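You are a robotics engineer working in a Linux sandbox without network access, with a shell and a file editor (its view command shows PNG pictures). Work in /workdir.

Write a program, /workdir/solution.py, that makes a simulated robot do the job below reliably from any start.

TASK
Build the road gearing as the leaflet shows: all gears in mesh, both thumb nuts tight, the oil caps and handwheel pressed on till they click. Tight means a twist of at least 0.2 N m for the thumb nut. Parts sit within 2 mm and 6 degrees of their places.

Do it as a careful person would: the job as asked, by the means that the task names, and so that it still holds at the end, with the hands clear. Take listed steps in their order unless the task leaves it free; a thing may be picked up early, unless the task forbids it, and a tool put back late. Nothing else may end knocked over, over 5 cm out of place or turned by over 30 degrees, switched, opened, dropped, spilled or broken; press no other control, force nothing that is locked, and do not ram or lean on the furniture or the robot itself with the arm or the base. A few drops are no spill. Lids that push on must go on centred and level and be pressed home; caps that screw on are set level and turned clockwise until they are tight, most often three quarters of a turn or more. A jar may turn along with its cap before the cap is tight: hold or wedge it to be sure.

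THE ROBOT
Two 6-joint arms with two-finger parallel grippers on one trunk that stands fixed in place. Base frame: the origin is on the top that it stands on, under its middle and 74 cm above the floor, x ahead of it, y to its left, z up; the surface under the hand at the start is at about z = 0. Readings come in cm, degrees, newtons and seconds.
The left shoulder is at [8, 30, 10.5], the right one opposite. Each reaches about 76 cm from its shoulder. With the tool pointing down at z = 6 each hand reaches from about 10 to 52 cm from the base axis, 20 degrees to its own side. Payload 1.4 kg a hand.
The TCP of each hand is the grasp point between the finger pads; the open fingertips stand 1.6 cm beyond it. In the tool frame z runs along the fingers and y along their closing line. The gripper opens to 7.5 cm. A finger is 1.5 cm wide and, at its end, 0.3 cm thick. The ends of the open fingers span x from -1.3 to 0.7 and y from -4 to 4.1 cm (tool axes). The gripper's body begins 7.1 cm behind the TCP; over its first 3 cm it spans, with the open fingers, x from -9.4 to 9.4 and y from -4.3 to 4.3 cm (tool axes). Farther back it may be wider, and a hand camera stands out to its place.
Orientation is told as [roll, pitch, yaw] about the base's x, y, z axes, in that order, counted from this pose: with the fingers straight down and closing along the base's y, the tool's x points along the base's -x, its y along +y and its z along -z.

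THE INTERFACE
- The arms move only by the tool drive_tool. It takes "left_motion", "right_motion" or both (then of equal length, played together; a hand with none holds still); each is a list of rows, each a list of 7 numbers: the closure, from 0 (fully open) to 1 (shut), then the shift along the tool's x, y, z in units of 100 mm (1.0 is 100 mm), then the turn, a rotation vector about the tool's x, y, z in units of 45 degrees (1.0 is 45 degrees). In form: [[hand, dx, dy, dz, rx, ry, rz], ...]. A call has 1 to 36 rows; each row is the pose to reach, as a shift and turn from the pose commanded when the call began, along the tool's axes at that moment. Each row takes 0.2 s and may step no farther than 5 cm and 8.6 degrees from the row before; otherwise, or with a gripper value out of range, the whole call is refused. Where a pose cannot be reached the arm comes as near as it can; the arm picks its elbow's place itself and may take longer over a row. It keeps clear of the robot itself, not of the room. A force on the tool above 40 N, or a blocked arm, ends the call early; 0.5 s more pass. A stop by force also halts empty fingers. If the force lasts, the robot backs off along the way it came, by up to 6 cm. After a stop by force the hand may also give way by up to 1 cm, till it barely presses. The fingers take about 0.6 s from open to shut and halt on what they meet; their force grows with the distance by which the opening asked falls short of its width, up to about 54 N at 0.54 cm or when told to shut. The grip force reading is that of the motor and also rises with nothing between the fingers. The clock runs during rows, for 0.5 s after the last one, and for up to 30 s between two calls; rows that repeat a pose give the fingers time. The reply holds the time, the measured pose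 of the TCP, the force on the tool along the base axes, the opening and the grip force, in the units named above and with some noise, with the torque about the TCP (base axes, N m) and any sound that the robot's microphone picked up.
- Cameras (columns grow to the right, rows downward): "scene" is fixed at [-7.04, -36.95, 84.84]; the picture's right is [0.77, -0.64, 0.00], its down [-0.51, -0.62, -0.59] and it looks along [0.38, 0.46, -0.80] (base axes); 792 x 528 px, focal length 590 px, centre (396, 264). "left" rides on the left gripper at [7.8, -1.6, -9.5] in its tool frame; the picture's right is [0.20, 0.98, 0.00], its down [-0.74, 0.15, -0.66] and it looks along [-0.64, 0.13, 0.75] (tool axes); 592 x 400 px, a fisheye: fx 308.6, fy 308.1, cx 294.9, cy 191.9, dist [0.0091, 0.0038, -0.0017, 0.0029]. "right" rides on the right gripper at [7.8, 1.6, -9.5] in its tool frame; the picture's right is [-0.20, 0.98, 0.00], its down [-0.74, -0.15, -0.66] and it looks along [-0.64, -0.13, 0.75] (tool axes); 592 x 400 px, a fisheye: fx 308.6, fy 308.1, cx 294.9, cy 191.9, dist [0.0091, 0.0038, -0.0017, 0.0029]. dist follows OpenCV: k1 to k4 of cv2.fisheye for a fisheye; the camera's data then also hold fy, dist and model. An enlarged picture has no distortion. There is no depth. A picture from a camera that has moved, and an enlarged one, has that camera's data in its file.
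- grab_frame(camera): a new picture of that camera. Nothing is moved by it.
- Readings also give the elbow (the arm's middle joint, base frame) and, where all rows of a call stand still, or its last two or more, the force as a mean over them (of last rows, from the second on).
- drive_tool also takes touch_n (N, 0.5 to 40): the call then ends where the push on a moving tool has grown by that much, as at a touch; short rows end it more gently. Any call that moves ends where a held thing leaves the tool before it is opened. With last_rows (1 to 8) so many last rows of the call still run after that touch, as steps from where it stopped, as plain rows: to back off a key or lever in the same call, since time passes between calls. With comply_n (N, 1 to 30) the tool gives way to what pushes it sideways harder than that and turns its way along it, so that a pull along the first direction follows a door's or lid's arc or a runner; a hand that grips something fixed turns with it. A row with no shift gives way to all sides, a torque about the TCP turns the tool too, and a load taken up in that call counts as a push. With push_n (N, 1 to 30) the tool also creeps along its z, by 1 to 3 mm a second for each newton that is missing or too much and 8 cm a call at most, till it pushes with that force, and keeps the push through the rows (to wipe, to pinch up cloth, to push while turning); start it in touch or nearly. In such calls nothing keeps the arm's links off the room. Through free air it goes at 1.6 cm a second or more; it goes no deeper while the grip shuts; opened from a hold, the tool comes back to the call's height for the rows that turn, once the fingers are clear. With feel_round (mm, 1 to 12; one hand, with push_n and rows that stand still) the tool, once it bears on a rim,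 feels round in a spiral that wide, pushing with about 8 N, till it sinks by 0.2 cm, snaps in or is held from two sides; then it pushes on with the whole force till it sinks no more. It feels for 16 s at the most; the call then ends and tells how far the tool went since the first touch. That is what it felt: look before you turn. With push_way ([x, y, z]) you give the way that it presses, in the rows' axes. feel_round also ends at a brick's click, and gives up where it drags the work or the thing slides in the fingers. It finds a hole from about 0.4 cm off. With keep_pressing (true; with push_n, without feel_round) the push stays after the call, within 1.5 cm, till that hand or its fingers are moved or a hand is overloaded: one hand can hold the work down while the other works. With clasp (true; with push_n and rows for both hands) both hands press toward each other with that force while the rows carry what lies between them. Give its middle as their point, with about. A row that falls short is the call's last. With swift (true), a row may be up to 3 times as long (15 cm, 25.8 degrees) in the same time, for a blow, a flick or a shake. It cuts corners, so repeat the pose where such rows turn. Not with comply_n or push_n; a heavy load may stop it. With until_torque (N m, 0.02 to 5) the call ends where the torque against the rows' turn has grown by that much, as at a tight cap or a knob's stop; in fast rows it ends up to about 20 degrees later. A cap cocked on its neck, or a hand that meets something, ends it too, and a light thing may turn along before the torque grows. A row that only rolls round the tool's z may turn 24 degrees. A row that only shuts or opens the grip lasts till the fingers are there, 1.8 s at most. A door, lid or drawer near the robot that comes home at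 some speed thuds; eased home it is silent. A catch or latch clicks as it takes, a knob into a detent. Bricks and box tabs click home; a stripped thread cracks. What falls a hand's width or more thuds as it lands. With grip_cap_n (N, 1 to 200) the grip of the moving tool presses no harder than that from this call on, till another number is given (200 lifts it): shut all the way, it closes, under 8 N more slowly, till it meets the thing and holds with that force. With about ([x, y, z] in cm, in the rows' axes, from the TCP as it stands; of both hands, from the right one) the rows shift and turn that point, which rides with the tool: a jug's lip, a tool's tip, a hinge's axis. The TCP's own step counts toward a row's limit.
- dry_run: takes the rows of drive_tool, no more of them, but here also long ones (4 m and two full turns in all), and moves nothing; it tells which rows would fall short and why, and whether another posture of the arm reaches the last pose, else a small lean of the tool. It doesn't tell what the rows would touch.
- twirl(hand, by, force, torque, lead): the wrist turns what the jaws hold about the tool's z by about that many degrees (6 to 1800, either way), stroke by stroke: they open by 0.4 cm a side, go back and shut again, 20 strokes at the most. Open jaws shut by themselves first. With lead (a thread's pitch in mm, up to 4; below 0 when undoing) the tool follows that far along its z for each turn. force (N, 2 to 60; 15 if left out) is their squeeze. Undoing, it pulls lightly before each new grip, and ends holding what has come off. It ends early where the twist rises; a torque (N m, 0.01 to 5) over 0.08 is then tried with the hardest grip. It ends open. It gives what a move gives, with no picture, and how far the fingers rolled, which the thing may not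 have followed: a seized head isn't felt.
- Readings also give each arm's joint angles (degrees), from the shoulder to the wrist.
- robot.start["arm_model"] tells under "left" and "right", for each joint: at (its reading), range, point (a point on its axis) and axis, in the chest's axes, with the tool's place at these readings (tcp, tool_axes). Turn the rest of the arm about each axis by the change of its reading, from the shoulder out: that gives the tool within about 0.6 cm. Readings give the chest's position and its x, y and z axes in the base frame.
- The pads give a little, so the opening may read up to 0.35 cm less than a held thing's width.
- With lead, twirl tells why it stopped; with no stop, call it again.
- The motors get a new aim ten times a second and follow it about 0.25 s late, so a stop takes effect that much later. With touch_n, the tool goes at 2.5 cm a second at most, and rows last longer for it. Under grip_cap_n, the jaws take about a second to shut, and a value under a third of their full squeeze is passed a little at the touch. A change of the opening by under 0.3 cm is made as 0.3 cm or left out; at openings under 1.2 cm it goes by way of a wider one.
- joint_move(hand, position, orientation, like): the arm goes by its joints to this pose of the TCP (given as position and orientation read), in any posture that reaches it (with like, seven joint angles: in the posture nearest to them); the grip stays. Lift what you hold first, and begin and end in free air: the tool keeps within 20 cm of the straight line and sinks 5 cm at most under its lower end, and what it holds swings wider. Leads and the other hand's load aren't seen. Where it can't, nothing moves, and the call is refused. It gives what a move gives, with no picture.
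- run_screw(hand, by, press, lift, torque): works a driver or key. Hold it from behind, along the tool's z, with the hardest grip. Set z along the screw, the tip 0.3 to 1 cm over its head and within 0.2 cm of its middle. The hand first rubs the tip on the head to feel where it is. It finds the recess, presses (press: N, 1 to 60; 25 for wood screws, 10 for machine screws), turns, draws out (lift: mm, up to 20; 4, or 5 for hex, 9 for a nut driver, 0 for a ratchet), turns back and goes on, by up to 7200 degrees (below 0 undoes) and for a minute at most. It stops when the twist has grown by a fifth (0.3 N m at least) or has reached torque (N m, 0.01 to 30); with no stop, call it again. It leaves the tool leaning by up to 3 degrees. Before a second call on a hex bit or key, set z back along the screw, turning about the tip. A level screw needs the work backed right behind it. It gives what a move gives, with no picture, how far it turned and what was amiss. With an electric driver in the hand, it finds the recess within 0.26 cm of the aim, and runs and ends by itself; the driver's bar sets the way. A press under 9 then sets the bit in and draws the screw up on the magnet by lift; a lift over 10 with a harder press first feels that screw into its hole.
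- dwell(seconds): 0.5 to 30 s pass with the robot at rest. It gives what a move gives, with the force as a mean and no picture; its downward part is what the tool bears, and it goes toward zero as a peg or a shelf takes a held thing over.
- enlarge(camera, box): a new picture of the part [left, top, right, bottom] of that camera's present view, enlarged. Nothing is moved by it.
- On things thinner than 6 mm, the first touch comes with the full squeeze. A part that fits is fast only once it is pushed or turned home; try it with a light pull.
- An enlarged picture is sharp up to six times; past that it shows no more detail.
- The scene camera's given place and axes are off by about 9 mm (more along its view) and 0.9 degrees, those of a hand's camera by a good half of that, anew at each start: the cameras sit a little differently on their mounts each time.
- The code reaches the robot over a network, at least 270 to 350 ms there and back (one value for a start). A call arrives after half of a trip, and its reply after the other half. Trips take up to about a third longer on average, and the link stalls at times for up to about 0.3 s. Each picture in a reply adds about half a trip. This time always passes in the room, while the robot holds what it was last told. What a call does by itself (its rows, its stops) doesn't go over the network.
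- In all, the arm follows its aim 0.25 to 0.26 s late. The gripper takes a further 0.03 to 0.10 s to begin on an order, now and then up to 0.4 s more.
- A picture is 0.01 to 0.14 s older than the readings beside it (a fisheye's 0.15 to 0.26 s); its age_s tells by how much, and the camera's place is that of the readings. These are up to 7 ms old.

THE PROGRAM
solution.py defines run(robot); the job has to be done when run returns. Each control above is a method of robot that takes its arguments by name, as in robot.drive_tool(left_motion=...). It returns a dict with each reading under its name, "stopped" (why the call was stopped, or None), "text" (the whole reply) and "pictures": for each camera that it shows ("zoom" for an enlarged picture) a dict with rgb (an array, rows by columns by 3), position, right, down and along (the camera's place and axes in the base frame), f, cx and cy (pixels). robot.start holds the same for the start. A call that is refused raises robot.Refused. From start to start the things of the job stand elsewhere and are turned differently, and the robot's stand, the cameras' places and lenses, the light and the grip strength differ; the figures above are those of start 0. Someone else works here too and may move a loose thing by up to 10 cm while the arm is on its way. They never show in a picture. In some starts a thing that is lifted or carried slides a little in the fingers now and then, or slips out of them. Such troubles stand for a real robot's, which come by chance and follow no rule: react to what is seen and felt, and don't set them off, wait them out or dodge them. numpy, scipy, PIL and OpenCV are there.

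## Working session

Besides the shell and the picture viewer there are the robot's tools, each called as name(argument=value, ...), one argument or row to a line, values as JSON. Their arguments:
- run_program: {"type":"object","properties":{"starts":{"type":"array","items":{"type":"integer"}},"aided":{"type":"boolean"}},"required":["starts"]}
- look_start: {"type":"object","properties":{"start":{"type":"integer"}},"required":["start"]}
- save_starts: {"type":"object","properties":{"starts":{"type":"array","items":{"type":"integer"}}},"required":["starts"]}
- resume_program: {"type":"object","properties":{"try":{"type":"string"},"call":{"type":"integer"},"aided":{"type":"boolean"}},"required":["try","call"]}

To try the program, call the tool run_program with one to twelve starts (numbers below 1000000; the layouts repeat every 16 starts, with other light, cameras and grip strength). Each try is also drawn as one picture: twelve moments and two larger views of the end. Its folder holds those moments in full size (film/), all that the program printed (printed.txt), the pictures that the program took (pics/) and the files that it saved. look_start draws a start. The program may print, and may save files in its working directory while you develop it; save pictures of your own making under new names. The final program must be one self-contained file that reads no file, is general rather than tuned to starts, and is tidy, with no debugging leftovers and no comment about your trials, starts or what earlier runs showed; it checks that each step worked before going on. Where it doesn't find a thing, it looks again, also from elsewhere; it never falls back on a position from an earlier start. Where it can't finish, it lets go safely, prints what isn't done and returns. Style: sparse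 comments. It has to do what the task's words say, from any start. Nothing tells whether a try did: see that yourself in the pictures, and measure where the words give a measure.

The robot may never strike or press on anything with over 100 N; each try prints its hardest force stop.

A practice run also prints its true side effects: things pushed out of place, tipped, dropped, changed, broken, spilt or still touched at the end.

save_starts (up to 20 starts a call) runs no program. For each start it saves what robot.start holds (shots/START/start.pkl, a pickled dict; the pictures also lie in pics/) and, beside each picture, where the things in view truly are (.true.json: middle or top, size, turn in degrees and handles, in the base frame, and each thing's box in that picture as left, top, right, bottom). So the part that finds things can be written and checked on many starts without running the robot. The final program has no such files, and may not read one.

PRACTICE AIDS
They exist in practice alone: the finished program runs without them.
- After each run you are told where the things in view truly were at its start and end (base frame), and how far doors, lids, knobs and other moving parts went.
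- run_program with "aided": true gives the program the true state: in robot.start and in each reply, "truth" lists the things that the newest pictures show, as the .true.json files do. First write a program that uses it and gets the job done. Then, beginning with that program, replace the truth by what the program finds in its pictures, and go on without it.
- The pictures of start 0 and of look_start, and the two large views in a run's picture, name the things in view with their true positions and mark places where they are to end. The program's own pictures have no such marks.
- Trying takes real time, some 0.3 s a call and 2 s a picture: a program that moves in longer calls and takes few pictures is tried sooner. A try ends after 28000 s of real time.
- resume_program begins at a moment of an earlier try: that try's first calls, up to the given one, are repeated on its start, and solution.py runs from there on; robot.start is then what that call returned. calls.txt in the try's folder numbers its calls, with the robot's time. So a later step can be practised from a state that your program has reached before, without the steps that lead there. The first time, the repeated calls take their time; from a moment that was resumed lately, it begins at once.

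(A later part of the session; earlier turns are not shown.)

View /workdir/runs/017_start2/film.png

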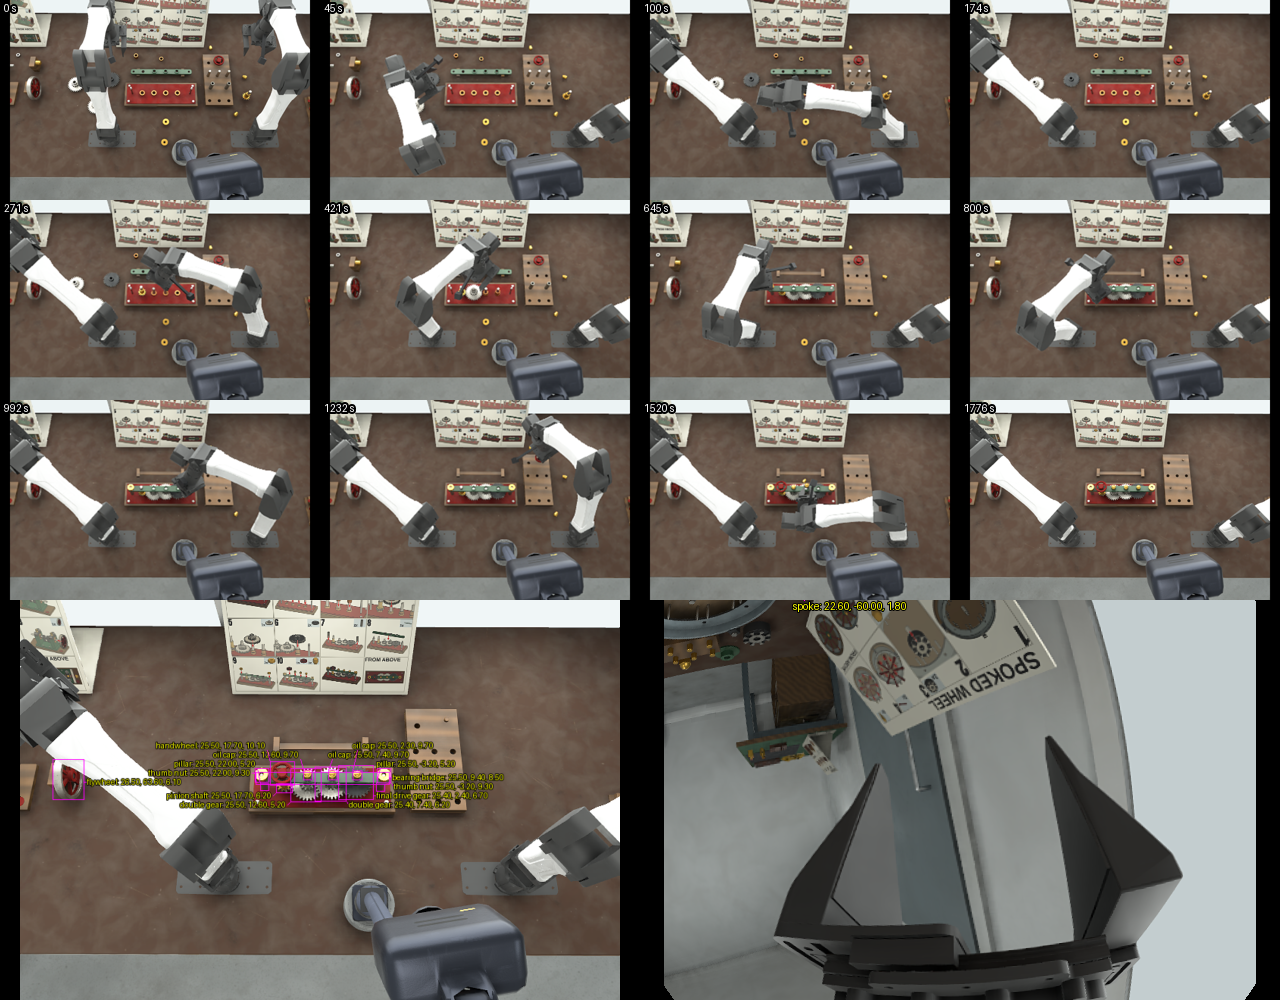

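```bash
cd /workdir && grep -v "^   #" runs/017_start2/log.txt | sed -n '1,400p' | cut -c1-220 | awk '/CHECKPOINT 11 /{p=1} p' | head -230
```

```text
CHECKPOINT 11 call 304 t 562.5 real 534
  look [0.59] [0.14, 0.03, -0.06]
MOUNT bearing bridge 0.0 left cost 0.67 from [11.01, -0.13, 1.84] to [0.0, 0.0, 7.8] slant [11.9, 6.0] t 567.8
  look [0.45] [-0.21, 0.34, 0.0]
  descent [0.07, 0.05, -0.06] F [0.0, 0.1, 0.0]
  gap 2.45 of 2.4 force 50.5 [-1.0, -0.5, 1.1]
  bed 57 0.66
  sight [0.01, 0.11, -0.02] [-0.15, 0.07, -0.25]
  hold 0.46 foot [-0.39, 0.01, 0.56] turn [-0.66, -1.24, -0.23]
  bed 57 0.69
  sight [0.02, 0.08, -0.02] [-0.11, 0.06, -0.27]
  at [[0.1, -0.07, 2.61], [0.09, -0.07, 2.66]]
  stopped: stopped in row 7 (left hand): the force on the tool changed by as much as was asked; the commanded pose now lies on the row's line, as far along as th [-1.4, 0.8, -2.0]
  lower [0.15, -0.1, 1.55] F [-1.4, 0.8, -2.0] M [-0.15, -0.07, -0.02]
  stopped: stopped in row 5 (left hand): the force on the tool changed by as much as was asked; the commanded pose now lies on the row's line, as far along as th [-0.5, 0.9, -0.9]
  lower [0.17, -0.08, 1.05] F [-0.5, 0.9, -0.9] M [-0.06, 0.01, -0.04]
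  stopped: stopped in row 6 (left hand): the force on the tool changed by as much as was asked; the commanded pose now lies on the row's line, as far along as th [-0.6, 0.7, -0.7]
  lower [0.16, -0.09, 1.02] F [-0.6, 0.7, -0.7] M [-0.16, -0.02, -0.05]
  stopped: stopped in row 5 (left hand): the force on the tool changed by as much as was asked; the commanded pose now lies on the row's line, as far along as th [-0.7, 0.7, -0.2]
  lower [0.2, -0.05, -0.13] F [-0.7, 0.7, -0.2] M [-0.05, -0.01, -0.01]
  bed 88 0.35
  sight [0.07, 0.07, -0.03] [-0.12, 0.23, -0.15]
  placed [0.03, 0.05, -0.13] tilt 0.62 0.47
CHECKPOINT 12 call 334 t 621.1 real 601
MOUNT thumb nut 12.46 left cost 0.42 from [-12.34, -2.12, 0.69] to [0.0, 12.46, 9.3] slant [5.81, 6.0] t 621.1
  look [0.71] [-0.05, -0.32, 0.05]
  descent [0.13, -0.09, 0.04] F [-0.4, 0.9, 0.9]
  gap 2.7 of 2.72 force 30.2 [0.6, -1.3, 2.0]
  bridge 35 0.59
  bed 74 0.64
  sight [0.08, -0.03, -0.08] [0.23, 0.21, -0.25]
  hold 0.58 foot [0.0, -0.02, -0.01] turn [0.32, 0.54, -0.03]
  at [[-0.01, 0.02, 0.72]]
  lower [0.06, -0.12, -0.03] F [0.1, -0.3, 1.8] M [0.05, 0.01, -0.01]
  thread 9.27 [0.13, 0.1, -0.16] risen 0.03 [-0.4, -0.2, -7.5]
  bridge 45 0.52
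  sight [0.03, 0.2, -0.12] [-0.32, -0.11, 0.04]
  placed [0.1, 0.03, -0.04] tilt 0.45 0.64
SCREW left 240.0 slant 0.0 t 664.8
  bridge 196 0.57
  sight [-0.06, -0.09, -0.12] [0.12, -0.05, -0.09]
  stroke 239.75 9.18 [-0.02, 0.02, 9.2] F [1.2, -1.4, 2.4] M [0.12, 0.08, 0.08]
  stroke 239.55 9.1 [-0.06, -0.04, 9.05] F [0.7, -1.9, 1.8] M [0.1, 0.14, 0.02]
  stroke 239.44 9.01 [0.04, 0.01, 8.99] F [-0.1, -0.7, 1.6] M [-0.05, -0.01, 0.01]
  stroke 239.96 8.93 [-0.03, -0.01, 8.9] F [-0.1, -1.4, 1.4] M [0.01, -0.07, 0.04]
  stroke 239.55 8.85 [0.02, 0.04, 8.76] F [-0.2, -0.3, 1.4] M [0.03, -0.06, 0.02]
  stroke 239.64 8.76 [-0.01, 0.02, 8.79] F [0.5, -1.8, 2.0] M [0.1, 0.06, 0.04]
  stroke 239.75 8.68 [0.03, 0.06, 8.64] F [1.3, -1.4, 1.6] M [0.17, 0.16, 0.06]
  stopped: stopped in row 13 (left hand): the torque grew by the amount asked; the commanded pose is now the measured one [0.5, -0.9, 1.9]
  stroke 237.45 8.6 [0.01, 0.03, 8.59] F [0.5, -0.9, 1.9] M [0.01, 0.02, -0.04]
  tighten [0.02, 0.01, 0.18] 50.1
  tighten [0.17, -0.09, 0.24] 49.6
  tighten [0.14, -0.05, 0.33] 49.8
  tighten [0.09, 0.0, 0.27] 49.9
  tighten [0.14, -0.04, 0.24] 49.6
  tighten [-0.06, 0.04, 0.18] 49.9
  tighten [-0.03, 0.01, 0.17] 49.5
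  tighten [-0.11, 0.02, 0.33] 49.7
  bridge 177 0.56
  sight [-0.09, -0.03, -0.11] [0.07, -0.13, -0.23]
  placed [0.04, -0.03, -0.77] tilt 0.43 0.67
CHECKPOINT 13 call 423 t 880.7 real 898
MOUNT thumb nut -12.66 left cost 0.98 from [-21.06, -1.52, 0.7] to [0.0, -12.66, 9.3] slant [12.15, 12.0] t 880.7
  look [0.64] [-0.23, -0.26, 0.14]
  descent [0.02, 0.0, -0.06] F [-0.3, -0.7, 0.6]
  gap 2.66 of 2.72 force 29.6 [-0.6, -1.0, 0.9]
  bridge 104 0.52
  sight [-0.15, 0.03, -0.02] [-0.15, 0.02, -0.07]
  hold 0.55 foot [-0.1, -0.01, -0.1] turn [-0.08, 0.09, -0.02]
  at [[0.16, -0.05, 0.73]]
  stopped: stopped in row 6 (left hand): the force on the tool changed by as much as was asked; the commanded pose now lies on the row's line, as far along as th [-0.4, 0.0, -0.1]
  lower [0.0, -0.27, 0.18] F [-0.4, 0.0, -0.1] M [0.1, 0.05, 0.03]
  thread 9.48 [0.09, -0.21, 0.12] risen 0.07 [0.5, 1.2, -5.5]
  bridge 181 0.6
  sight [0.0, 0.05, -0.15] [0.15, 0.22, -0.2]
  placed [0.14, -0.06, 0.38] tilt 0.94 0.59
  bridge 88 0.56
  sight [0.08, -0.03, -0.16] [0.07, 0.16, -0.22]
  placed [0.01, -0.12, 0.24] tilt 1.06 0.7
SCREW right 150.0 slant 12.0 t 924.3
  bridge 86 0.27
  bed 71 0.25
  sight [0.0, 0.0, 0.0] [0.0, 0.0, 0.0]
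  stroke 149.73 9.49 [-0.03, -0.2, 9.51] F [-0.9, -0.8, 0.9] M [0.04, -0.04, 0.07]
  stroke 149.35 9.44 [0.12, -0.3, 9.41] F [-0.6, 0.1, 0.1] M [-0.06, -0.03, 0.01]
  stroke 149.65 9.38 [0.03, -0.27, 9.36] F [-0.8, -0.9, -0.8] M [0.03, -0.03, 0.04]
  stroke 149.64 9.33 [0.07, -0.24, 9.41] F [0.0, -1.1, 1.6] M [0.0, -0.03, 0.05]
  stroke 149.33 9.28 [-0.03, -0.24, 9.16] F [-0.2, -0.6, 0.7] M [-0.12, 0.02, 0.03]
  stroke 149.46 9.23 [0.05, -0.25, 9.23] F [0.2, -1.0, 0.5] M [0.07, -0.09, 0.05]
  stroke 149.25 9.18 [0.02, -0.25, 9.09] F [-0.2, 0.2, -0.2] M [-0.06, -0.01, 0.03]
  stroke 149.16 9.12 [-0.05, -0.19, 9.09] F [-0.1, 0.2, 1.1] M [-0.1, 0.09, 0.02]
  stroke 149.25 9.07 [0.07, -0.25, 9.07] F [0.3, -0.6, 0.9] M [0.05, -0.03, 0.06]
  stroke 149.63 9.02 [-0.03, -0.19, 8.88] F [-0.4, -2.2, -0.1] M [0.13, -0.06, -0.03]
  stroke 149.46 8.97 [0.1, -0.25, 8.89] F [-1.2, -1.6, -0.7] M [0.13, -0.11, 0.05]
  stroke 149.73 8.92 [0.02, -0.23, 8.86] F [-1.6, -1.7, -0.8] M [0.06, -0.05, 0.04]
  stroke 149.57 8.86 [0.0, -0.23, 8.8] F [-0.6, -0.1, 0.2] M [0.15, -0.1, -0.01]
  stroke 149.18 8.81 [0.04, -0.21, 8.74] F [0.3, 0.2, 0.6] M [-0.12, 0.11, 0.04]
  stopped: stopped in row 8 (right hand): the torque grew by the amount asked; the commanded pose is now the measured one [0.7, 0.6, 1.0]
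  stroke 40.97 8.8 [0.12, 0.21, 8.72] F [0.7, 0.6, 1.0] M [-0.01, -0.12, -0.07]
  tighten [-0.01, -0.08, 0.09] 50.6
  tighten [-0.03, 0.05, 0.13] 49.8
  tighten [-0.02, -0.03, 0.24] 49.2
  tighten [0.1, 0.08, 0.29] 50.5
  tighten [-0.02, -0.03, 0.37] 49.7
  tighten [0.03, 0.03, 0.32] 49.8
  tighten [0.02, 0.01, 0.29] 49.9
  tighten [0.07, 0.05, 0.18] 50.7
  bridge 148 0.47
  sight [-0.01, 0.03, -0.25] [-0.23, -0.22, -0.01]
  placed [0.03, -0.18, -0.7] tilt 0.19 0.7
CHECKPOINT 14 call 531 t 1217.1 real 1279
MOUNT handwheel 8.14 right cost 1.89 from [16.02, -26.36, 2.89] to [0.0, 8.14, 9.3] slant [29.75, 30.0] t 1217.1
  look [0.63] [-0.08, -0.55, -0.18]
  descent [0.03, -0.02, -0.11] F [0.6, 1.4, 0.7]
  gap 4.72 of 4.8 force 29.2 [0.8, 0.6, 0.1]
  bridge 98 0.66
  sight [0.04, 0.04, 0.02] [-0.09, 0.39, -0.44]
```

```bash
cd /workdir && cat src/55_plan.py src/58_bench.py
```

```text
# ---------------------------------------------------------------- planning

PAD = np.array([0.02, 0.0, 1.0])
SPINS = pose(spin(EZ, around(24)))


@dataclass(eq=False)
class Part:
    kind: object
    T: np.ndarray
    seat: object = None
    sure: bool = False
    moves: int = 0

    @property
    def centre(self):
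        return apply(self.T, self.kind.middle)


@dataclass(eq=False)
class Seat:
    """A part's place: its foot begins to engage at the height entry and comes to rest at z."""
    kind: object
    y: float
    z: float
    entry: float
    part: Part = None
    done: bool = False
    presses: int = 0

    @property
    def T(self):
        return pose(p=[0, self.y, self.z])


@dataclass
class Grasps:
    """Tool poses in a part's frame, with the width held, a cost and the pitch in degrees for each."""
    G: np.ndarray
    width: np.ndarray
    cost: np.ndarray
    pitch: np.ndarray


@functools.cache
def grasps_of(kind):
    rows = []
    if kind is BRIDGE:
        for y, yaw, pitch, back in itertools.product((0.5, 3.0, -2.0), (90, -90), range(-30, 31, 6), (-0.5, -0.1, 0.3, 0.5)):
            R = tool_pose([0, 0, 0], yaw * DEG, pitch * DEG)[:3, :3]
            rows.append((pose(R, [0, y, 0.45] - R @ (PAD + back * EZ)), 2.4, abs(y - 0.5) / 2 + 2 * back + 1, pitch))
    else:
        for (k, z), pitch, back in itertools.product(enumerate(kind.grips), np.arange(-90, 91, 6), (0, 0.22, 0.42)):
            R = tool_pose([0, 0, 0], 0, pitch * DEG)[:3, :3]
            rows.append((pose(R, z * EZ - R @ (PAD + back * EZ)), kind.width(z), 0.7 * k + 2 * back, pitch))
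    fits = [(kind.solid.distance(apply(G, balls(w + 0.7)[:, :3])) - balls(w + 0.7)[:, 3]).min() > 0.12 for G, w, *_ in rows]
    return Grasps(*(np.array(column) for column in zip(*itertools.compress(rows, fits))))


@functools.cache
def sized_balls(gap):
    return hand_balls(gap)


def balls(gap):
    return sized_balls(round(float(gap), 1))


def to_segment(P, a, b):
    a, b = np.asarray(a, float)[..., None, :], np.asarray(b, float)[..., None, :]
    t = np.clip(((P - a) * (b - a)).sum(-1) / ((b - a) ** 2).sum(-1), 0, 1)
    return norm(P - a - t[..., None] * (b - a))


def self_room(arm, q):
    """How far the joint readings q keep the hand beyond the robot's own margin to its body."""
    limbs, hand = limb_points(q), balls(5.0)[::3]
    hand = np.concatenate([hand, balls(5.0)[-8:]])
    P = np.concatenate([apply(joints_to_pose(q), hand[:, :3]), limbs[:, -2:]], 1)
    r, mast = np.append(hand[:, 3], [3, 3]), [0.9, 0] - arm.root[:2, 3]
    return np.min([(to_segment(P, -10 * EZ, 0 * EZ) - r).min(1) - 7.0,
                   (to_segment(P, SHOULDER * ring(q[:, 0]), limbs[:, 2]) - r).min(1) - 6.0,
                   (norm(P[..., :2] - mast) - r).min(1) - 2.5, norm(limbs[..., :2] - mast).min(1) - 5.0], 0)


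def room(arm, q, solid, gap, laden=False):
    """Spare room of the arm (and its load) at joint readings q; more is asked far from the pads."""
    hand = balls(gap)
    if laden and arm.load:
        hand = np.concatenate([hand, np.pad(apply(arm.hold, arm.load.kind.skin), ((0, 0), (0, 1)))])
    need = hand[:, 3] + 0.08 + 0.07 * norm(hand[:, :3] - PAD) * (hand[:, 3] > 0)
    spare = (solid.distance(apply(arm.forward(q), hand[:, :3]), 8.5) - need).min(1)
    limbs = apply(arm.base(), limb_points(q + arm.error[:6]))
    return np.minimum(spare, solid.distance(limbs, 9.0).min(1) - 5.5)


def stand_solid(arm):
    """The arm's column, its foot plate and the mast."""
    x, y, z = arm.root[:3, 3]
    mast = Solid([drum(5.4, 0, 4), drum(4.6, 4, 10), rod(np.array([1, 0, 5.0]), np.array([-16, 0, 70.0]), 2.8, 0), slab([-12, 0, 68], [4, 6, 4])])
    return (Solid([drum(4.6, -z, 2), slab([0, 0, 0.2 - z], [3.9, 10.2, 0.2])]) + mast.at(pose(p=[-x, -y, -z]))).at(arm.base())


def rod(a, b, radius, beyond):
    return pose(aligning(EZ, unit(b - a)), (a + b) / 2), np.array([radius, radius, norm(b - a) / 2 + beyond, radius])


def arm_solid(arm, q=None):
    q = arm.q if q is None else q
    true = q + arm.error[:6]
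    limbs, bend = limb_points(true), true[1] + true[2]
    crook = limbs[2] + 6 * (np.sin(bend) * EZ - np.cos(bend) * ring(true[0]))
    shoulder, elbow, crook, wrist, hand = apply(arm.base(), [SHOULDER * ring(true[0]), limbs[2], crook, limbs[7], limbs[9]])
    return (Solid([rod(shoulder, elbow, 4.6, 3), rod(elbow, crook, 5.8, 3.8), rod(crook, wrist, 5, 3.5), rod(wrist, hand, 5, 3)])
            + Solid([slab([-4.4, 0, -11.5], [5.6, 5.5, 7]), slab([-2.2, 0, -1.5], [3.2, 4.6, 3.2]),
                     slab([5, 0, -11], [5.5, 3.5, 3])]).at(arm.forward(q)))


def reach_costs(arm, poses, solid, gaps, lifts):
    """For each tool pose, a cost (inf if it can't be) of standing there and at the given lifts above it."""
    cost, solid = np.zeros(len(poses)), solid + arm.beside
    for level, lift in enumerate(lifts):
        alive = np.flatnonzero(cost < np.inf)
        q = arm.inverse(pose(p=np.multiply.outer(np.broadcast_to(lift, len(poses))[alive], EZ)) @ poses[alive])
        slack = arm.slack(q)
        for bad in arm.shunned:
            slack[np.abs(q - bad).max(1) < 9 * DEG] = 0
        stretch = np.clip(1 - q[:, 2] / (70 * DEG), 0, 1)
        cost[alive] += np.where(slack > 3.5 * DEG, np.clip(1 - slack / (14 * DEG), 0, 1) * 0.8 + 0.5 * stretch, np.inf)
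        alive, q = alive[slack > 3.5 * DEG], q[slack > 3.5 * DEG]
        for gap in np.unique(gaps[alive]):
            pick = gaps[alive] == gap
            own, spare = self_room(arm, q[pick]), room(arm, q[pick], solid, gap)
            cost[alive[pick]] += np.where((own > 0) & (spare > 0), np.clip(1 - own / 4, 0, 1) * 1.5
                                          + np.clip(1 - spare / (0.8 if level else 0.4), 0, 1), np.inf)
    return cost


def find_route(arm, goal, solid, margin=1.3):
    """Joint readings to pass on a clear way to goal, or None. Near its ends the way may be as narrow as they are."""
    ends, gap = np.array([arm.q, goal]), max(arm.gap, arm.opening)
    at_ends, own_at_ends, corners = room(arm, ends, solid, gap, True), self_room(arm, ends), [[0, 0, 1.6], [8, 0, -10], [-9, 0, -8]]

    def clear(Q, ease):
        P = apply(arm.forward(Q), corners)
        away = np.stack([norm(P - end).max(1) for end in apply(arm.forward(ends), corners)], 1)
        need = np.minimum((at_ends - 0.15 + 0.2 * ease * away).min(1), margin * ease ** 0.5)
        own = np.minimum((own_at_ends - 0.3 + 0.15 * ease * away).min(1), 3.0 * ease ** 0.5)
        return (self_room(arm, Q) > own) & (room(arm, Q, solid, gap, True) > need)

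    T, rng = arm.forward(ends), np.random.default_rng(0)
    lifted = [arm.inverse(S) for d in (3, 7) for S in (shifted(T, d * EZ), T @ pose(p=-d * EZ))]
    stops = [Q - angle * DEG * np.eye(6)[1] for Q in [ends] + lifted for angle in ((10, 22, 36) if Q is ends else (0, 16))]
    share, spread = rng.uniform(-0.3, 1.3, (500, 1)).clip(0, 1), rng.uniform(0.3, 1.3, (500, 1))
    strewn = ends[0] + share * (goal - ends[0]) + spread * rng.normal([0, -14, -8, 0, 0, 0], [14, 14, 14, 25, 22, 25], (500, 6)) * DEG
    for count, ease in ((0, 1.0), (200, 1.0), (500, 0.25)):
        nodes = np.concatenate(stops + [strewn[:count]])
        nodes = nodes[arm.slack(nodes) > DEG]
        nodes = np.concatenate([ends, nodes[clear(nodes, ease)]])
        lengths, passed = (np.abs(nodes[:, None] - nodes) * [1.5, 2, 1.5, 1, 1, 1]).max(2) + 0.1, set()
        for _ in range(400):
            before, route = dijkstra(lengths, indices=1, return_predecessors=True)[1], [0]
            while before[route[-1]] >= 0:
                route.append(before[route[-1]])
            if len(route) == 1:
                break
            for a, b in zip(route, route[1:]):
                path = joint_path(nodes[[a, b]], 2 * DEG)[1:]
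                if (a, b) not in passed and not (clear(path[::4], ease).all() and clear(path, ease).all()):
                    lengths[a, b] = lengths[b, a] = np.inf
                    break
                passed.add((a, b))
            else:
                return list(nodes[route[1:]])
    return None


# ---------------------------------------------------------------- what lies on the bench

BED_MARKS = Solid([drum(1.19, 2.6, 3.6, 0, y) for y in BUSH_Y] + [drum(0.4, 2.6, STUD_TOP, 0, y) for y in STUD_Y]
                  + [drum(0.6, 2.6, 3.0, x, y) for x, y, _ in BOLTS])
BED = Solid([slab([0, 0, 0.95], [5.4, 15.8, 0.95]), slab([0, 0, 1.3], [*PLATE[:2], 1.3])]) + BED_MARKS
TABLE = Solid([slab([0, 0, -10], [200, 200, 10])])
REST = Solid([slab([0, 0, 0.15], [0.75, 10, 0.15])] + [slab([0, y, 0.6], [2, 0.7, 0.6]) for y in (-10.2, 10.2)])
LEAN = pose(spin(EY, 35 * DEG))
LEAFLET = (Solid([slab([0.5, 0, 15], [0.5, 21, 15])]).at(LEAN)
           + Solid([slab([x, 0, (x - 1.5) * 0.7], [1.5, 21, (x - 1.5) * 0.7]) for x in np.arange(4.5, 18, 3)]))


def sheet_at(z, half):
    return Solid([slab([0, 0, z], [*half[:2], 0])])


def find_bed(view, middle, half, turns):
    """The bed's pose, roughly, where a view puts it."""
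    chart = Chart(view, [*middle[:2], PLATE[2]], half, 0.5)
    area, T = chart.scan([(sheet_at(PLATE[2], PLATE), 2 * ramp(redness(chart.rgb), 0.2, 0.1) - 1)], turns)
    return T if area > 40 else None


def lies(kind, T):
    return kind is BRIDGE or abs(T[2, 2]) < 0.9


def long_axes(kind, T):
    """Level axes with x along a lying part."""
    return spin(EZ, heading(T[:3, 1 if kind is BRIDGE else 2])) if lies(kind, T) else np.eye(3)


def reversed_pose(kind, T):
    return turned(T, apply(T, kind.middle), EZ, np.pi)


def touch_down(kind, T, way, solid):
    """Slides a part along a rising way, and tips a long one, to the lowest pose in which it rests on the solid."""
    steps, solid, best = np.arange(-3, 4, 0.05)[:, None] * way / way[2], solid.widened(-0.35), (np.inf, T)
    for drop in np.arange(-1.0, 1.01, 0.2) if lies(kind, T) and kind.extent > 3 else [0.0]:
        S = turned(T, apply(T, kind.middle), long_axes(kind, T)[:, 1], drop / kind.extent)
        clear = solid.distance(apply(S, kind.skin) + steps[:, None], 0.5).min(1) > -0.02
        if clear.any():
            best = min(best, (steps[clear.argmax(), 2] + 0.1 * abs(drop), shifted(S, steps[clear.argmax()])), key=lambda b: b[0])
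    return best[1]


@functools.cache
def postures(kind):
    """Sets of poses, round the origin, in which a part may come to rest."""
    if kind is BRIDGE:
        return [yaws(3) @ pose(p=[0, -kind.middle[1], 0.6])]
    sets = [np.eye(4)[None]]
    for tilt in (101.7, 70) if kind is PINION else () if kind in (DOUBLE, FINAL, WHEEL, NUT) else (90,):
        T = pose(spin(EY, tilt * DEG)) @ pose(p=-kind.middle)
        T = shifted(T, -apply(T, kind.skin)[:, 2].min() * EZ)
        sets.append(yaws(10 if kind.height > 4 else 20, 180 if kind.two_ended else 360) @ T)
    return sets


class Bench:
    """What is known of the table: the furniture, the parts, and where it was seen to be bare."""

    def __init__(self, robot):
        self.robot, self.arms = robot, [Arm(robot, 'left'), Arm(robot, 'right')]
        self.parts, self.furniture, self.marks = [], BED, BED_MARKS
        self.decks = [(PLATE[2], sheet_at(PLATE[2], PLATE))]
        self.scene = self.rest = self.cells = self.bare = None
        self.fence, self.last_seen = Solid([]), {}

    def things(self, *without):
        carried = [a.load for a in self.arms]
        return sum((p.kind.solid.at(p.T) for p in self.parts if p not in without and p not in carried), Solid([]))

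    def solid(self, *without):
        return TABLE + self.fence + self.furniture + self.things(*without)

    def robot_solid(self):
        return sum((arm_solid(a) + stand_solid(a) for a in self.arms), Solid([]))

    def blocker(self, view, part=None):
        """The function that tells which world points would hide a part from a view."""
        solid, arm = TABLE + self.furniture + self.things(part), view.arm
        if arm is None:
            return lambda X: solid.distance(X, 0.05) < -0.05
        tool = view.T @ inv(arm.mount())
        if arm.load not in (None, part):
            solid += arm.load.kind.solid.at(tool @ arm.hold)
        return lambda X: (solid.distance(X, 0.05) < -0.05) | in_fingers(apply(inv(tool), X), arm.gap, 0.05)

    def missing(self):
        """The kinds of which too few are known. One of two look-alikes stands in for the other."""
        spare = {kind: sum(p.kind is kind for p in self.parts) - n for kind, n in KIT.items()}
        return [kind for kind, n in spare.items() if n < 0 and n + max(spare.get(RIVAL.get(kind), 0), 0) < 0]

    def in_range(self, P):
        x, y, _ = np.moveaxis(apply(inv(self.arms[0].station), P), -1, 0)
        return (x > -1) & (x < 62) & (np.abs(y) < 53)

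    def scene_view(self, X=None, margin=0.0):
        """The scene camera's picture, or an enlarged one of the points X."""
        if X is None:
            view = View(self.robot.grab_frame(camera='scene')['pictures']['scene'])
        else:
            uv, size = self.scene.project(X), np.array([self.scene.w, self.scene.h])
            pad = margin * self.scene.scale(np.mean(X, 0))
            box = [*np.clip(uv.min(0) - pad, 0, size - 30), *np.clip(uv.max(0) + pad, 30, size)]
            view = View(self.robot.enlarge(camera='scene', box=[int(b) for b in box])['pictures']['zoom'])
        if self.scene is not None:
            view.T = self.scene.T
            view.hidden = view.cover(self.robot_solid(), 0.8 * view.scale(0 * EZ))
        return view

    def find_station(self):
        """Finds the bed, and by it where the robot and the scene camera stand in the world."""
        self.scene = self.scene_view()
        rough = find_bed(self.scene, [30, 0], 45, yaws(5))
        if rough is None:
            raise Trouble('the bed is not to be seen')
        view, fits = self.scene_view(apply(rough, grid([-6, 6], [-17, 17], [PLATE[2]]))), []
        for turn in yaws(180, 360):
            view.T = inv(rough @ turn) @ self.scene.read
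            J = np.stack([untwist(inv(view.T) @ twist(1e-4 * d) @ view.T) / 1e-4 for d in np.diag([1, 1, 0, 0, 0, 3 * DEG])], 1)
            fits.append(sight_bed(view, np.diag([1, 1, 1.5, DEG, DEG, DEG]) ** 2 + J @ J.T, [20, 12, 7, 4, 2.5, 2]))
        self.scene.T = max(fits, key=lambda f: f.support).T
        bed = self.scene.read @ inv(self.scene.T)
        for arm in self.arms:
            arm.station = inv(pose(spin(EZ, heading(bed[:3, 0])), bed[:3, 3] * [1, 1, 0]))

    def chart(self, view, middle=(0, 0, 0), half=64, step=0.25):
        """A chart of what a view shows beside the known things."""
        chart = Chart(view, middle, half, step)
        covered = chart.stamp(self.furniture, 0.35)
        chart.seen &= ~chart.stamp(self.things() + self.marks, 0.25) & self.in_range(chart.P)
        chart.sort_colours(~covered)
        chart.open = chart.seen & ~covered
        chart.shows['red'] *= ~chart.stamp(BED, 0.6)
        chart.shows['yellow'] *= np.where(covered, chart.shows['gold'], 1)
        return chart

    def find_furniture(self):
        """Finds the leaflet on its stand, the block with the axles and pillars, the bridge and its rest."""
        view, ahead = self.scene_view(), heading(self.arms[0].station[:3, 0]) / DEG
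        chart = self.chart(view, apply(self.arms[0].station, [45, 0, 0]), 45, 0.4)
        paper = chart.shows['grey'] - chart.shows['bare']
        area, T = chart.scan([(Solid([slab([0, 0, 1], [0, 21, 1])]).at(LEAN), paper), (Solid([slab([-0.8, 0, 0], [0.8, 21, 0])]), -paper)],
                             yaws(2, ahead + 31, ahead - 30))
        if area > 45:
            self.furniture, self.marks = self.furniture + LEAFLET.at(T), self.marks + LEAFLET.at(T)
        self.find_block(view)
        self.explore(view, self.scene_view, [BRIDGE])
        for bridge in (p for p in self.parts if p.kind is BRIDGE):
            chart = self.chart(self.scene_view(bridge.centre[None], 22), bridge.centre * [1, 1, 0], 22, 0.15)
            area, T = chart.scan([(REST, (chart.shows['wood'] - chart.shows['bare']) * chart.open)], yaws(3))
            self.rest = T if area > 12 else pose(long_axes(BRIDGE, bridge.T) @ spin(EZ, np.pi / 2), bridge.centre * [1, 1, 0])
            self.furniture += REST.at(self.rest)
            bridge.T = touch_down(BRIDGE, bridge.T, view.T[:3, 3] - bridge.centre, self.solid(bridge))
            log('rest', area, T[:2, 3], heading(T[:3, 0]) / DEG)

    def find_block(self, view):
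        chart = self.chart(view, 2 * EZ, 64, 0.4)
        area, T = chart.scan([(sheet_at(2, BLOCK.half), (chart.shows['wood'] - 0.5 * chart.shows['bare']) * chart.open)], yaws(4))
        if area < 40:
            return
        close = self.scene_view(apply(T, grid([-12.5, 12.5], [-6, 6], [0, 7])), 2.5)
        fit = max((locate(close, BLOCK, T @ turn, [2, 2, 0, 0, 0, 0.08], [1.5, 1.5, 0.01, 0.001, 0.001, 0.1], self.blocker(close), effort=1500)
                   for turn in yaws(180, 360)), key=lambda f: f.score)
        log('block', area, fit.T[:2, 3], heading(fit.T[:3, 0]) / DEG, fit.score)
        self.furniture, self.marks = self.furniture + BLOCK.solid.at(fit.T), self.marks + BLOCK.marks.at(fit.T)
        self.decks.append((2.0, sheet_at(2, BLOCK.half).at(fit.T)))
        self.parts += [Part(kind, pose(p=p)) for kind, feet in ((AXLE, BLOCK.axles), (PILLAR, BLOCK.pillars)) for p in apply(fit.T, feet)]

    def explore(self, view, enlarged, kinds=tuple(KIT)):
        """Identifies what a view shows beside the known things; enlarged(points, margin) gives closer pictures."""
        chart = self.chart(view)
        self.cells, bare = chart.P, swell(chart.open & (chart.shows['bare'] > 0.3), 1) & chart.open
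        self.bare = bare if self.bare is None else self.bare | bare
        odd = chart.seen & (sum(chart.shows[c] for c in {c for kind in kinds for c in kind.colours}) > 0.5)
        count, labels = cv2.connectedComponents(np.uint8(swell(swell(odd, -1), 2)))
        blobs = [chart.P[(labels == k) & odd] for k in range(1, count)]
        for X in sorted((X for X in blobs if 0.8 < len(X) * chart.step ** 2 < 150), key=lambda X: norm(X.mean(0)))[:25]:
            if not set(kinds) & set(self.missing()):
                break
            middle = (X.min(0) + X.max(0)) / 2
            half = max(norm(X - middle).max() + 3, 7)
            close = enlarged(middle[None], half)
            for _ in range(0 if close is None else 4):
                part = self.identify(close, X, middle, half, kinds)
                if part is None:
                    break
                self.parts.append(part)

    def identify(self, view, X, middle, half, kinds):
        """The part that best explains what is still unknown near the table points X, or None."""
        chart = self.chart(view, middle, half, 0.1)
        blob = np.zeros((chart.n, chart.n), bool)
        blob[tuple(np.clip((X - chart.P[0, 0])[:, 1::-1] / chart.step + 0.5, 0, chart.n - 1).astype(int).T)] = True
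        blob, eye = swell(blob, 8) & chart.seen, view.T[:3, 3]
        odd = blob & (sum(chart.shows[c] for c in ('red', 'green', 'yellow', 'grey')) > 0.5)
        level = next((z for z, top in self.decks if (chart.stamp(top) & odd).sum() > 0.85 * odd.sum()), 0.0)
        kinds = [k for k in kinds if k not in (AXLE, PILLAR) or k in self.missing()]
        matches = {k: np.max([chart.shows[c] for c in k.colours], 0) * blob for k in kinds}
        plain, guesses = chart.shows['bare'] * chart.open, []

        def likeness(kind, T):
            """How well the part's outline at T holds its colours in and keeps them out."""
            inner, whole = chart.stamp(kind.matt.at(T)), chart.stamp(kind.solid.at(T), 0.1)
            if not inner.any() or view.shows(view.project(chart.P[inner])).mean() < 0.8:
                return 0.0
            lit = matches[kind] * (1 - chart.shows['yellow'] + chart.shows['gold']).clip(0, 1)
            return float(((matches[kind] - plain)[inner].sum() - 1.5 * lit[swell(whole, 5) & ~whole].sum()) / inner.sum())
        for kind in (k for k in kinds if matches[k].sum() * chart.step ** 2 > 0.7):
            for turns in postures(kind):
                area, T = chart.scan([(kind.matt, matches[kind] - plain)], turns)
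                guesses.append((likeness(kind, T) + 0.1 * np.log(max(area, 0.1)), shifted(T, (eye - T[:3, 3]) * level / eye[2]), kind))
        guesses = sorted((g for g in guesses if g[0] > 0.3), key=lambda g: -g[0])[:6]
        best, merit = None, 0.55
        for weight, T, kind in (g for g in guesses if g[0] > guesses[0][0] - 0.4):
            fit = self.fit_loose(view, kind, T, 0.4, self.blocker(view), True)
            worth = fit.score + 0.5 * likeness(kind, fit.T) - 0.12 * (kind is not PINION and lies(kind, T) != (kind in (CAP, BRIDGE)))
            log('    guess', kind.name, 'lies' if lies(kind, T) else '', weight, fit.score, worth)
            note('guess', view, kind, fit)
            if fit.score > 0.28 and worth > merit and self.things().distance(apply(fit.T, kind.middle)) > 0:
                best, merit = Part(kind, fit.T), worth
        if best and (best.kind.extent > 3 and lies(best.kind, best.T) or self.furniture.distance(apply(best.T, best.kind.skin)).min() < -0.6):
            best.T = touch_down(best.kind, best.T, eye - best.centre, self.solid())
        log('  found', best and best.kind.name, best.centre if best else middle, merit)
        note('identify', chart, best, guesses)
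        return best

    def fit_loose(self, view, kind, T, reach, blocked, unsure=False):
        """Fits a loose part near T; if its posture is unsure, also reversed and leaning."""
        starts, span, doubt = [T], [reach, reach, 0, 0, 0, 0], [reach, reach, 0.1, 0.01, 0.01, 0.001]
        axes, centre = long_axes(kind, T), apply(T, kind.middle)
        if kind is BRIDGE:
            span[5], doubt[2:] = 0.05, [0.5, 0.25, 0.04, 0.1]
            starts += [turned(T, centre, axes[:, 0], roll) for roll in (-0.4, 0.4) if unsure]
        elif lies(kind, T):
            span[5], doubt[5] = 0.2, 0.2
            if kind.extent > 2.5:
                span[4], doubt[2], doubt[4] = 0.2 * unsure, 0.3, 0.15
        if unsure and lies(kind, T) and not kind.two_ended:
            starts += [reversed_pose(kind, S) for S in starts]
        return max((locate(view, kind, S, span, doubt, blocked, axes) for S in starts), key=lambda f: f.score)
```

```bash
cd /workdir && awk '/CHECKPOINT 14 /{p=1} p' runs/017_start2/log.txt | sed -e 's/stopped in row \([0-9]*\) ([a-z]* hand): the force on the tool changed.*as far along as th/touch \1/' | cut -c1-200
```

```text
CHECKPOINT 14 call 531 t 1217.1 real 1279
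MOUNT handwheel 8.14 right cost 1.89 from [16.02, -26.36, 2.89] to [0.0, 8.14, 9.3] slant [29.75, 30.0] t 1217.1
   #176 look
  look [0.63] [-0.08, -0.55, -0.18]
  descent [0.03, -0.02, -0.11] F [0.6, 1.4, 0.7]
  gap 4.72 of 4.8 force 29.2 [0.8, 0.6, 0.1]
  bridge 98 0.66
  sight [0.04, 0.04, 0.02] [-0.09, 0.39, -0.44]
   #177 sight
   #178 hold
  hold 0.59 foot [0.07, 0.02, 0.02] turn [-0.01, -0.18, 0.01]
  at [[-0.19, 0.07, 1.07]]
  lower [0.19, 0.29, 0.94] F [0.1, 0.8, 3.4] M [-0.03, 0.02, -0.01]
  lower [0.19, 0.46, 0.9] F [-0.5, -1.0, 3.5] M [-0.05, 0.04, 0.0]
  lower [0.3, 0.59, 0.9] F [-0.5, 0.6, 2.9] M [-0.01, 0.04, 0.02]
  lower [0.07, 0.01, 0.11] F [0.5, 0.9, 1.4] M [0.03, -0.05, -0.01]
  bridge 60 0.54
  sight [0.03, 0.09, 0.06] [-0.16, 0.28, -0.29]
   #179 sight
   #180 placed
  placed [-0.01, 0.05, 0.05] tilt 0.03 0.63
PRESS handwheel left 1.76 t 1272.1
  bridge 193 0.59
  sight [-0.06, 0.06, -0.1] [0.12, -0.21, -0.23]
   #181 sight
  lean 4 [-0.02, -0.03, 0.01] [-0.5, 0.5, 5.0] False
  lean 8 [0.0, 0.0, -0.01] [-0.5, 0.3, 7.5] False
  lean 12 [-0.04, -0.01, -0.04] [0.3, -0.4, 13.0] False
   HEARD snap call 568
  lean 16 [-0.09, -0.04, -0.18] [0.1, 0.4, 15.7] True
  bridge 179 0.58
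  sight [0.01, 0.02, -0.14] [0.06, -0.12, -0.09]
   #182 sight
   #183 placed
  placed [-0.01, 0.07, -0.09] tilt 0.36 0.57
CHECKPOINT 15 call 573 t 1306.3 real 1386
   #184 look
  look [0.5] [-0.01, -0.46, 0.36]
   #185 look
  look [0.62] [0.28, -0.14, 0.1]
   #186 look
  look [0.54] [-0.36, -0.43, -0.2]
MOUNT oil cap 3.04 left cost 4.89 from [-8.82, -32.84, 1.21] to [0.0, 3.04, 8.73] slant [30.37, 60.0] t 1325.6
   #187 look
  look [0.58] [0.0, 0.06, 0.3]
  descent [-0.05, 0.11, 0.02] F [0.2, -0.6, 0.2]
  gap 1.55 of 1.7 force 31.3 [-0.2, -1.2, 0.7]
  bridge 98 0.51
  sight [0.09, -0.03, 0.05] [0.18, 0.16, -0.31]
   #188 sight
   #189 hold
  hold 0.67 foot [-0.28, 0.01, 0.26] turn [-0.05, -1.95, -0.09]
  at [[-0.02, -0.03, 1.03]]
  lower [0.16, 0.1, 0.18] F [-0.8, -0.9, 2.0] M [0.01, 0.05, 0.04]
  bridge 60 0.36
  sight [0.07, -0.08, -0.02] [-0.34, 0.06, 0.05]
   #190 sight
   #191 placed
  placed [-0.06, 0.04, -0.88] tilt 1.23 0.31
  bridge 174 0.69
  sight [-0.03, 0.03, -0.08] [0.01, 0.13, 0.03]
   #192 sight
   #193 placed
  placed [-0.08, -0.02, -0.38] tilt 1.67 0.28
TROUBLE the oil cap is not in its place  ['advance:2094', 'insert:2127', 'confirm:2160']
MOUNT oil cap 3.04 right cost 5.66 from [24.27, -23.73, 0.95] to [0.0, 3.04, 8.73] slant [35.87, 54.0] t 1369.2
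   #194 look
  look [0.61] [-0.16, -0.18, -0.34]
  descent [0.1, 0.1, 0.16] F [0.7, -0.2, -0.2]
  gap 1.55 of 1.7 force 31.2 [-1.1, 0.5, 1.4]
  bridge 108 0.49
  sight [-0.06, 0.05, -0.14] [0.18, -0.06, -0.12]
   #195 sight
   #196 hold
  hold 0.66 foot [-0.27, 0.0, 0.29] turn [0.05, -6.59, 0.08]
  at [[0.0, 0.01, 0.95]]
  lower [0.16, 0.14, 0.33] F [0.5, -0.7, 1.2] M [-0.06, 0.05, -0.01]
  lower [0.24, 0.18, 0.33] F [-0.5, -1.5, 0.8] M [-0.02, -0.03, -0.02]
  lower [0.23, 0.22, 0.32] F [-1.4, -0.2, 3.1] M [0.03, 0.01, -0.01]
  lower [0.17, 0.22, 0.35] F [0.5, 1.0, 1.4] M [0.01, -0.02, 0.03]
  lower [0.11, 0.27, 0.35] F [-0.2, 1.0, 2.3] M [-0.02, 0.02, 0.01]
  lower [0.28, 0.16, 0.32] F [-0.4, 0.5, 2.0] M [-0.05, -0.02, -0.02]
  lower [0.07, 0.13, -0.07] F [-1.4, 0.6, 1.2] M [-0.06, 0.05, 0.0]
  bridge 124 0.53
  sight [-0.07, 0.06, -0.08] [0.24, -0.05, -0.1]
   #197 sight
   #198 placed
  placed [-0.04, 0.1, 0.06] tilt 0.8 0.66
PRESS oil cap left 1.79 t 1457.7
  bridge 169 0.59
  sight [0.03, 0.08, -0.05] [0.04, -0.15, -0.24]
   #199 sight
  lean 4 [0.11, -0.05, -0.12] [0.8, -0.1, 6.5] False
  lean 8 [0.09, -0.1, -0.14] [0.5, -0.3, 9.3] False
  lean 12 [0.16, -0.02, -0.19] [1.2, 0.1, 13.2] False
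   HEARD snap call 648
  lean 16 [0.09, -0.09, -0.28] [-0.6, 1.1, 16.5] True
  bridge 124 0.57
  sight [0.0, 0.09, -0.05] [0.07, -0.18, -0.16]
   #200 sight
   #201 placed
  placed [0.02, -0.01, -0.18] tilt 0.65 0.71
CHECKPOINT 16 call 653 t 1492.6 real 1670
MOUNT oil cap -2.05 right cost 5.97 from [8.55, -38.64, 0.65] to [0.0, -2.05, 8.73] slant [35.6, 54.0] t 1492.6
   #202 look
  look [0.62] [0.27, 0.16, -0.08]
  descent [-0.05, -0.01, -0.08] F [-1.0, 0.8, 0.5]
  gap 1.55 of 1.7 force 29.8 [0.4, 0.0, -0.2]
  bridge 77 0.43
  sight [0.0, 0.1, -0.18] [0.14, -0.01, -0.17]
   #203 sight
   #204 hold
  hold 0.64 foot [-0.06, 0.01, 0.15] turn [-0.14, -6.45, -0.21]
  at [[0.03, -0.06, 0.82]]
  lower [0.07, 0.13, 0.27] F [-1.0, 0.4, 2.0] M [0.0, 0.06, 0.0]
  bridge 76 0.54
  sight [0.11, 0.21, -0.09] [-0.02, 0.15, -0.23]
   #205 sight
   #206 placed
  placed [-0.14, 0.02, -0.5] tilt 0.33 0.52
  bridge 128 0.55
  sight [-0.05, 0.05, -0.15] [0.25, -0.1, -0.01]
   #207 sight
   #208 placed
  placed [-0.26, -0.15, 0.35] tilt 2.47 0.31
TROUBLE the oil cap is not in its place  ['advance:2094', 'insert:2127', 'confirm:2160']
MOUNT oil cap -2.05 left cost 1.2 from [-0.3, -2.2, 10.17] to [0.0, -2.05, 8.73] slant [14.47, 12.0] t 1539.4
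   #209 look
  look [0.53] [-0.28, 0.03, -0.04]
  descent [0.1, -0.09, 0.12] F [0.0, -0.5, 1.6]
  gap 1.58 of 1.7 force 28.5 [-0.7, 0.2, -0.3]
  bridge 63 0.49
  sight [0.03, -0.02, -0.14] [-0.03, -0.03, -0.04]
   #210 sight
   #211 hold
  hold 0.57 foot [-0.78, 0.07, 0.42] turn [-2.36, -18.13, 0.15]
  at [[0.01, 0.03, 0.95]]
  lower [0.02, -0.05, 0.03] F [0.6, -0.8, 2.3] M [0.05, 0.0, 0.02]
TROUBLE the left arm is at its limit  ['advance:2094', 'insert:2126', 'let_go:1995', 'move:958', 'trace:953']
MOUNT oil cap -2.05 left cost 1.14 from [0.0, -2.05, 9.82] to [0.0, -2.05, 8.73] slant [12.0, 12.0] t 1578.0
   #212 look
  look [0.7] [0.02, -0.03, -0.02]
  descent [-0.01, 0.01, -0.05] F [1.0, 0.0, 0.9]
  gap 1.55 of 1.7 force 31.1 [0.2, -1.1, 1.3]
  bridge 151 0.52
  sight [0.08, 0.0, -0.11] [0.03, -0.03, 0.04]
   #213 sight
   #214 hold
  hold 0.57 foot [-0.04, 0.0, -0.01] turn [-0.86, 0.92, 0.19]
  at [[0.08, -0.01, 1.06]]
  stopped: touch 6 [0.9, 0.8, 0.0]
  lower [-0.1, -0.11, 0.07] F [0.9, 0.8, 0.0] M [0.02, 0.0, -0.01]
  bridge 144 0.52
  sight [0.03, 0.1, -0.11] [0.09, -0.11, -0.18]
   #215 sight
   #216 placed
  placed [-0.03, 0.04, 0.07] tilt 0.32 0.67
PRESS oil cap left 1.92 t 1605.8
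  bridge 138 0.59
  sight [0.01, 0.08, -0.02] [0.0, -0.08, -0.21]
   #217 sight
  lean 4 [-0.03, 0.08, -0.14] [0.2, -0.6, 5.3] False
  lean 8 [0.01, 0.1, -0.13] [-0.6, -0.5, 9.3] False
  lean 12 [-0.03, 0.11, -0.17] [-0.1, -0.1, 10.5] False
   HEARD snap call 727
  lean 16 [-0.05, 0.04, -0.29] [-1.3, 0.9, 15.1] True
  bridge 119 0.59
  sight [0.0, 0.09, 0.06] [-0.04, 0.0, -0.2]
   #218 sight
   #219 placed
  placed [0.0, -0.01, -0.21] tilt 0.96 0.7
CHECKPOINT 17 call 732 t 1632.5 real 1848
    guess short spacer lies 0.81 0.29 0.53
    guess oil cap  0.69 0.31 0.46
    guess oil cap lies 0.64 0.48 0.76
    guess short spacer  0.61 0.28 0.55
    guess tall spacer  0.52 0.26 0.47
    guess tall spacer lies 0.45 0.34 0.41
  found oil cap [6.56, -1.45, 0.85] 0.76
  found None [7.5, -1.5, 0.0] 0.55
   #226 look
  look [0.57] [-0.1, -0.02, 0.05]
RESCUE 0.15 oil cap opening 2.8 width 1.7
RELAY oil cap -7.15 left cost 6.16 from [6.46, -1.47, 0.9] to [-12.46, -7.94, 0.85] slant [15.7, 15.58] t 1652.2
   #227 look
  look [0.53] [-0.06, -0.08, -0.02]
  descent [0.11, 0.07, 0.06] F [0.7, -0.2, 0.5]
  gap 1.8 of 1.7 force 28.1 [0.6, 0.1, 0.6]
   #228 hold
  hold 0.21 foot [-0.1, -0.01, -0.03] turn [-0.11, 0.1, 0.42]
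  stopped: touch 5 [1.1, -2.1, 0.2]
  lower [-0.05, 0.03, 0.34] F [1.1, -2.1, 0.2] M [0.03, 0.01, 0.01]
  lower [0.0, 0.04, 0.28] F [0.5, -1.4, 4.4] M [-0.02, -0.03, 0.03]
   #229 look
  look [0.53] [0.14, -0.1, 0.25]
MOUNT oil cap -7.15 left cost 5.33 from [-12.86, -7.06, 1.1] to [0.0, -7.15, 8.73] slant [42.17, 48.0] t 1684.3
   #230 look
  look [0.59] [0.0, -0.17, -0.03]
  descent [-0.03, 0.01, -0.01] F [-0.8, 1.9, 5.1]
  gap 1.55 of 1.7 force 31.0 [-0.5, 0.3, 1.2]
  bridge 78 0.57
  sight [0.11, 0.0, -0.15] [0.08, 0.05, -0.02]
   #231 sight
   #232 hold
  hold 0.57 foot [-0.13, -0.05, 0.11] turn [-0.14, -5.13, -0.17]
  at [[-0.06, -0.12, 1.03]]
  stopped: touch 7 [-0.2, -0.5, 0.3]
  lower [0.08, -0.22, 0.54] F [-0.2, -0.5, 0.3] M [0.05, 0.0, -0.01]
  lower [0.09, -0.18, 0.48] F [-3.3, 0.5, 2.8] M [0.03, 0.03, 0.03]
  lower [0.11, -0.21, 0.41] F [-4.6, -0.8, 4.9] M [0.01, 0.01, 0.03]
  lower [0.09, -0.17, 0.3] F [-1.3, 0.2, 2.9] M [-0.01, 0.1, 0.01]
  bridge 85 0.52
  sight [0.05, -0.08, -0.03] [-0.09, 0.06, 0.04]
   #233 sight
   #234 placed
  placed [0.12, -0.09, -0.46] tilt 2.92 0.63
  bridge 75 0.66
  sight [-0.04, -0.09, -0.01] [0.2, -0.2, 0.25]
   #235 sight
   #236 placed
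  placed [-0.04, 0.03, 0.0] tilt 0.86 0.7
PRESS oil cap left 2.26 t 1740.6
  bridge 89 0.7
  sight [0.02, 0.0, 0.08] [-0.1, 0.05, -0.01]
   #237 sight
  lean 4 [0.07, -0.15, -0.17] [0.4, 0.0, 5.4] False
  lean 8 [0.08, -0.14, -0.2] [0.2, -0.1, 8.9] False
  lean 12 [0.12, -0.1, -0.24] [1.4, 0.1, 12.5] False
  lean 16 [0.08, -0.08, -0.29] [-1.0, 0.3, 15.1] False
   HEARD snap call 797
  lean 20 [0.08, -0.14, -0.38] [0.8, -0.2, 19.8] True
  bridge 76 0.63
  sight [-0.01, 0.03, 0.12] [-0.06, -0.02, -0.16]
   #238 sight
   #239 placed
  placed [0.03, -0.02, -0.24] tilt 0.94 0.7
CHECKPOINT end call 803 t 1776.2 real 2058
END ALL DONE t 1776.2 calls 803
```

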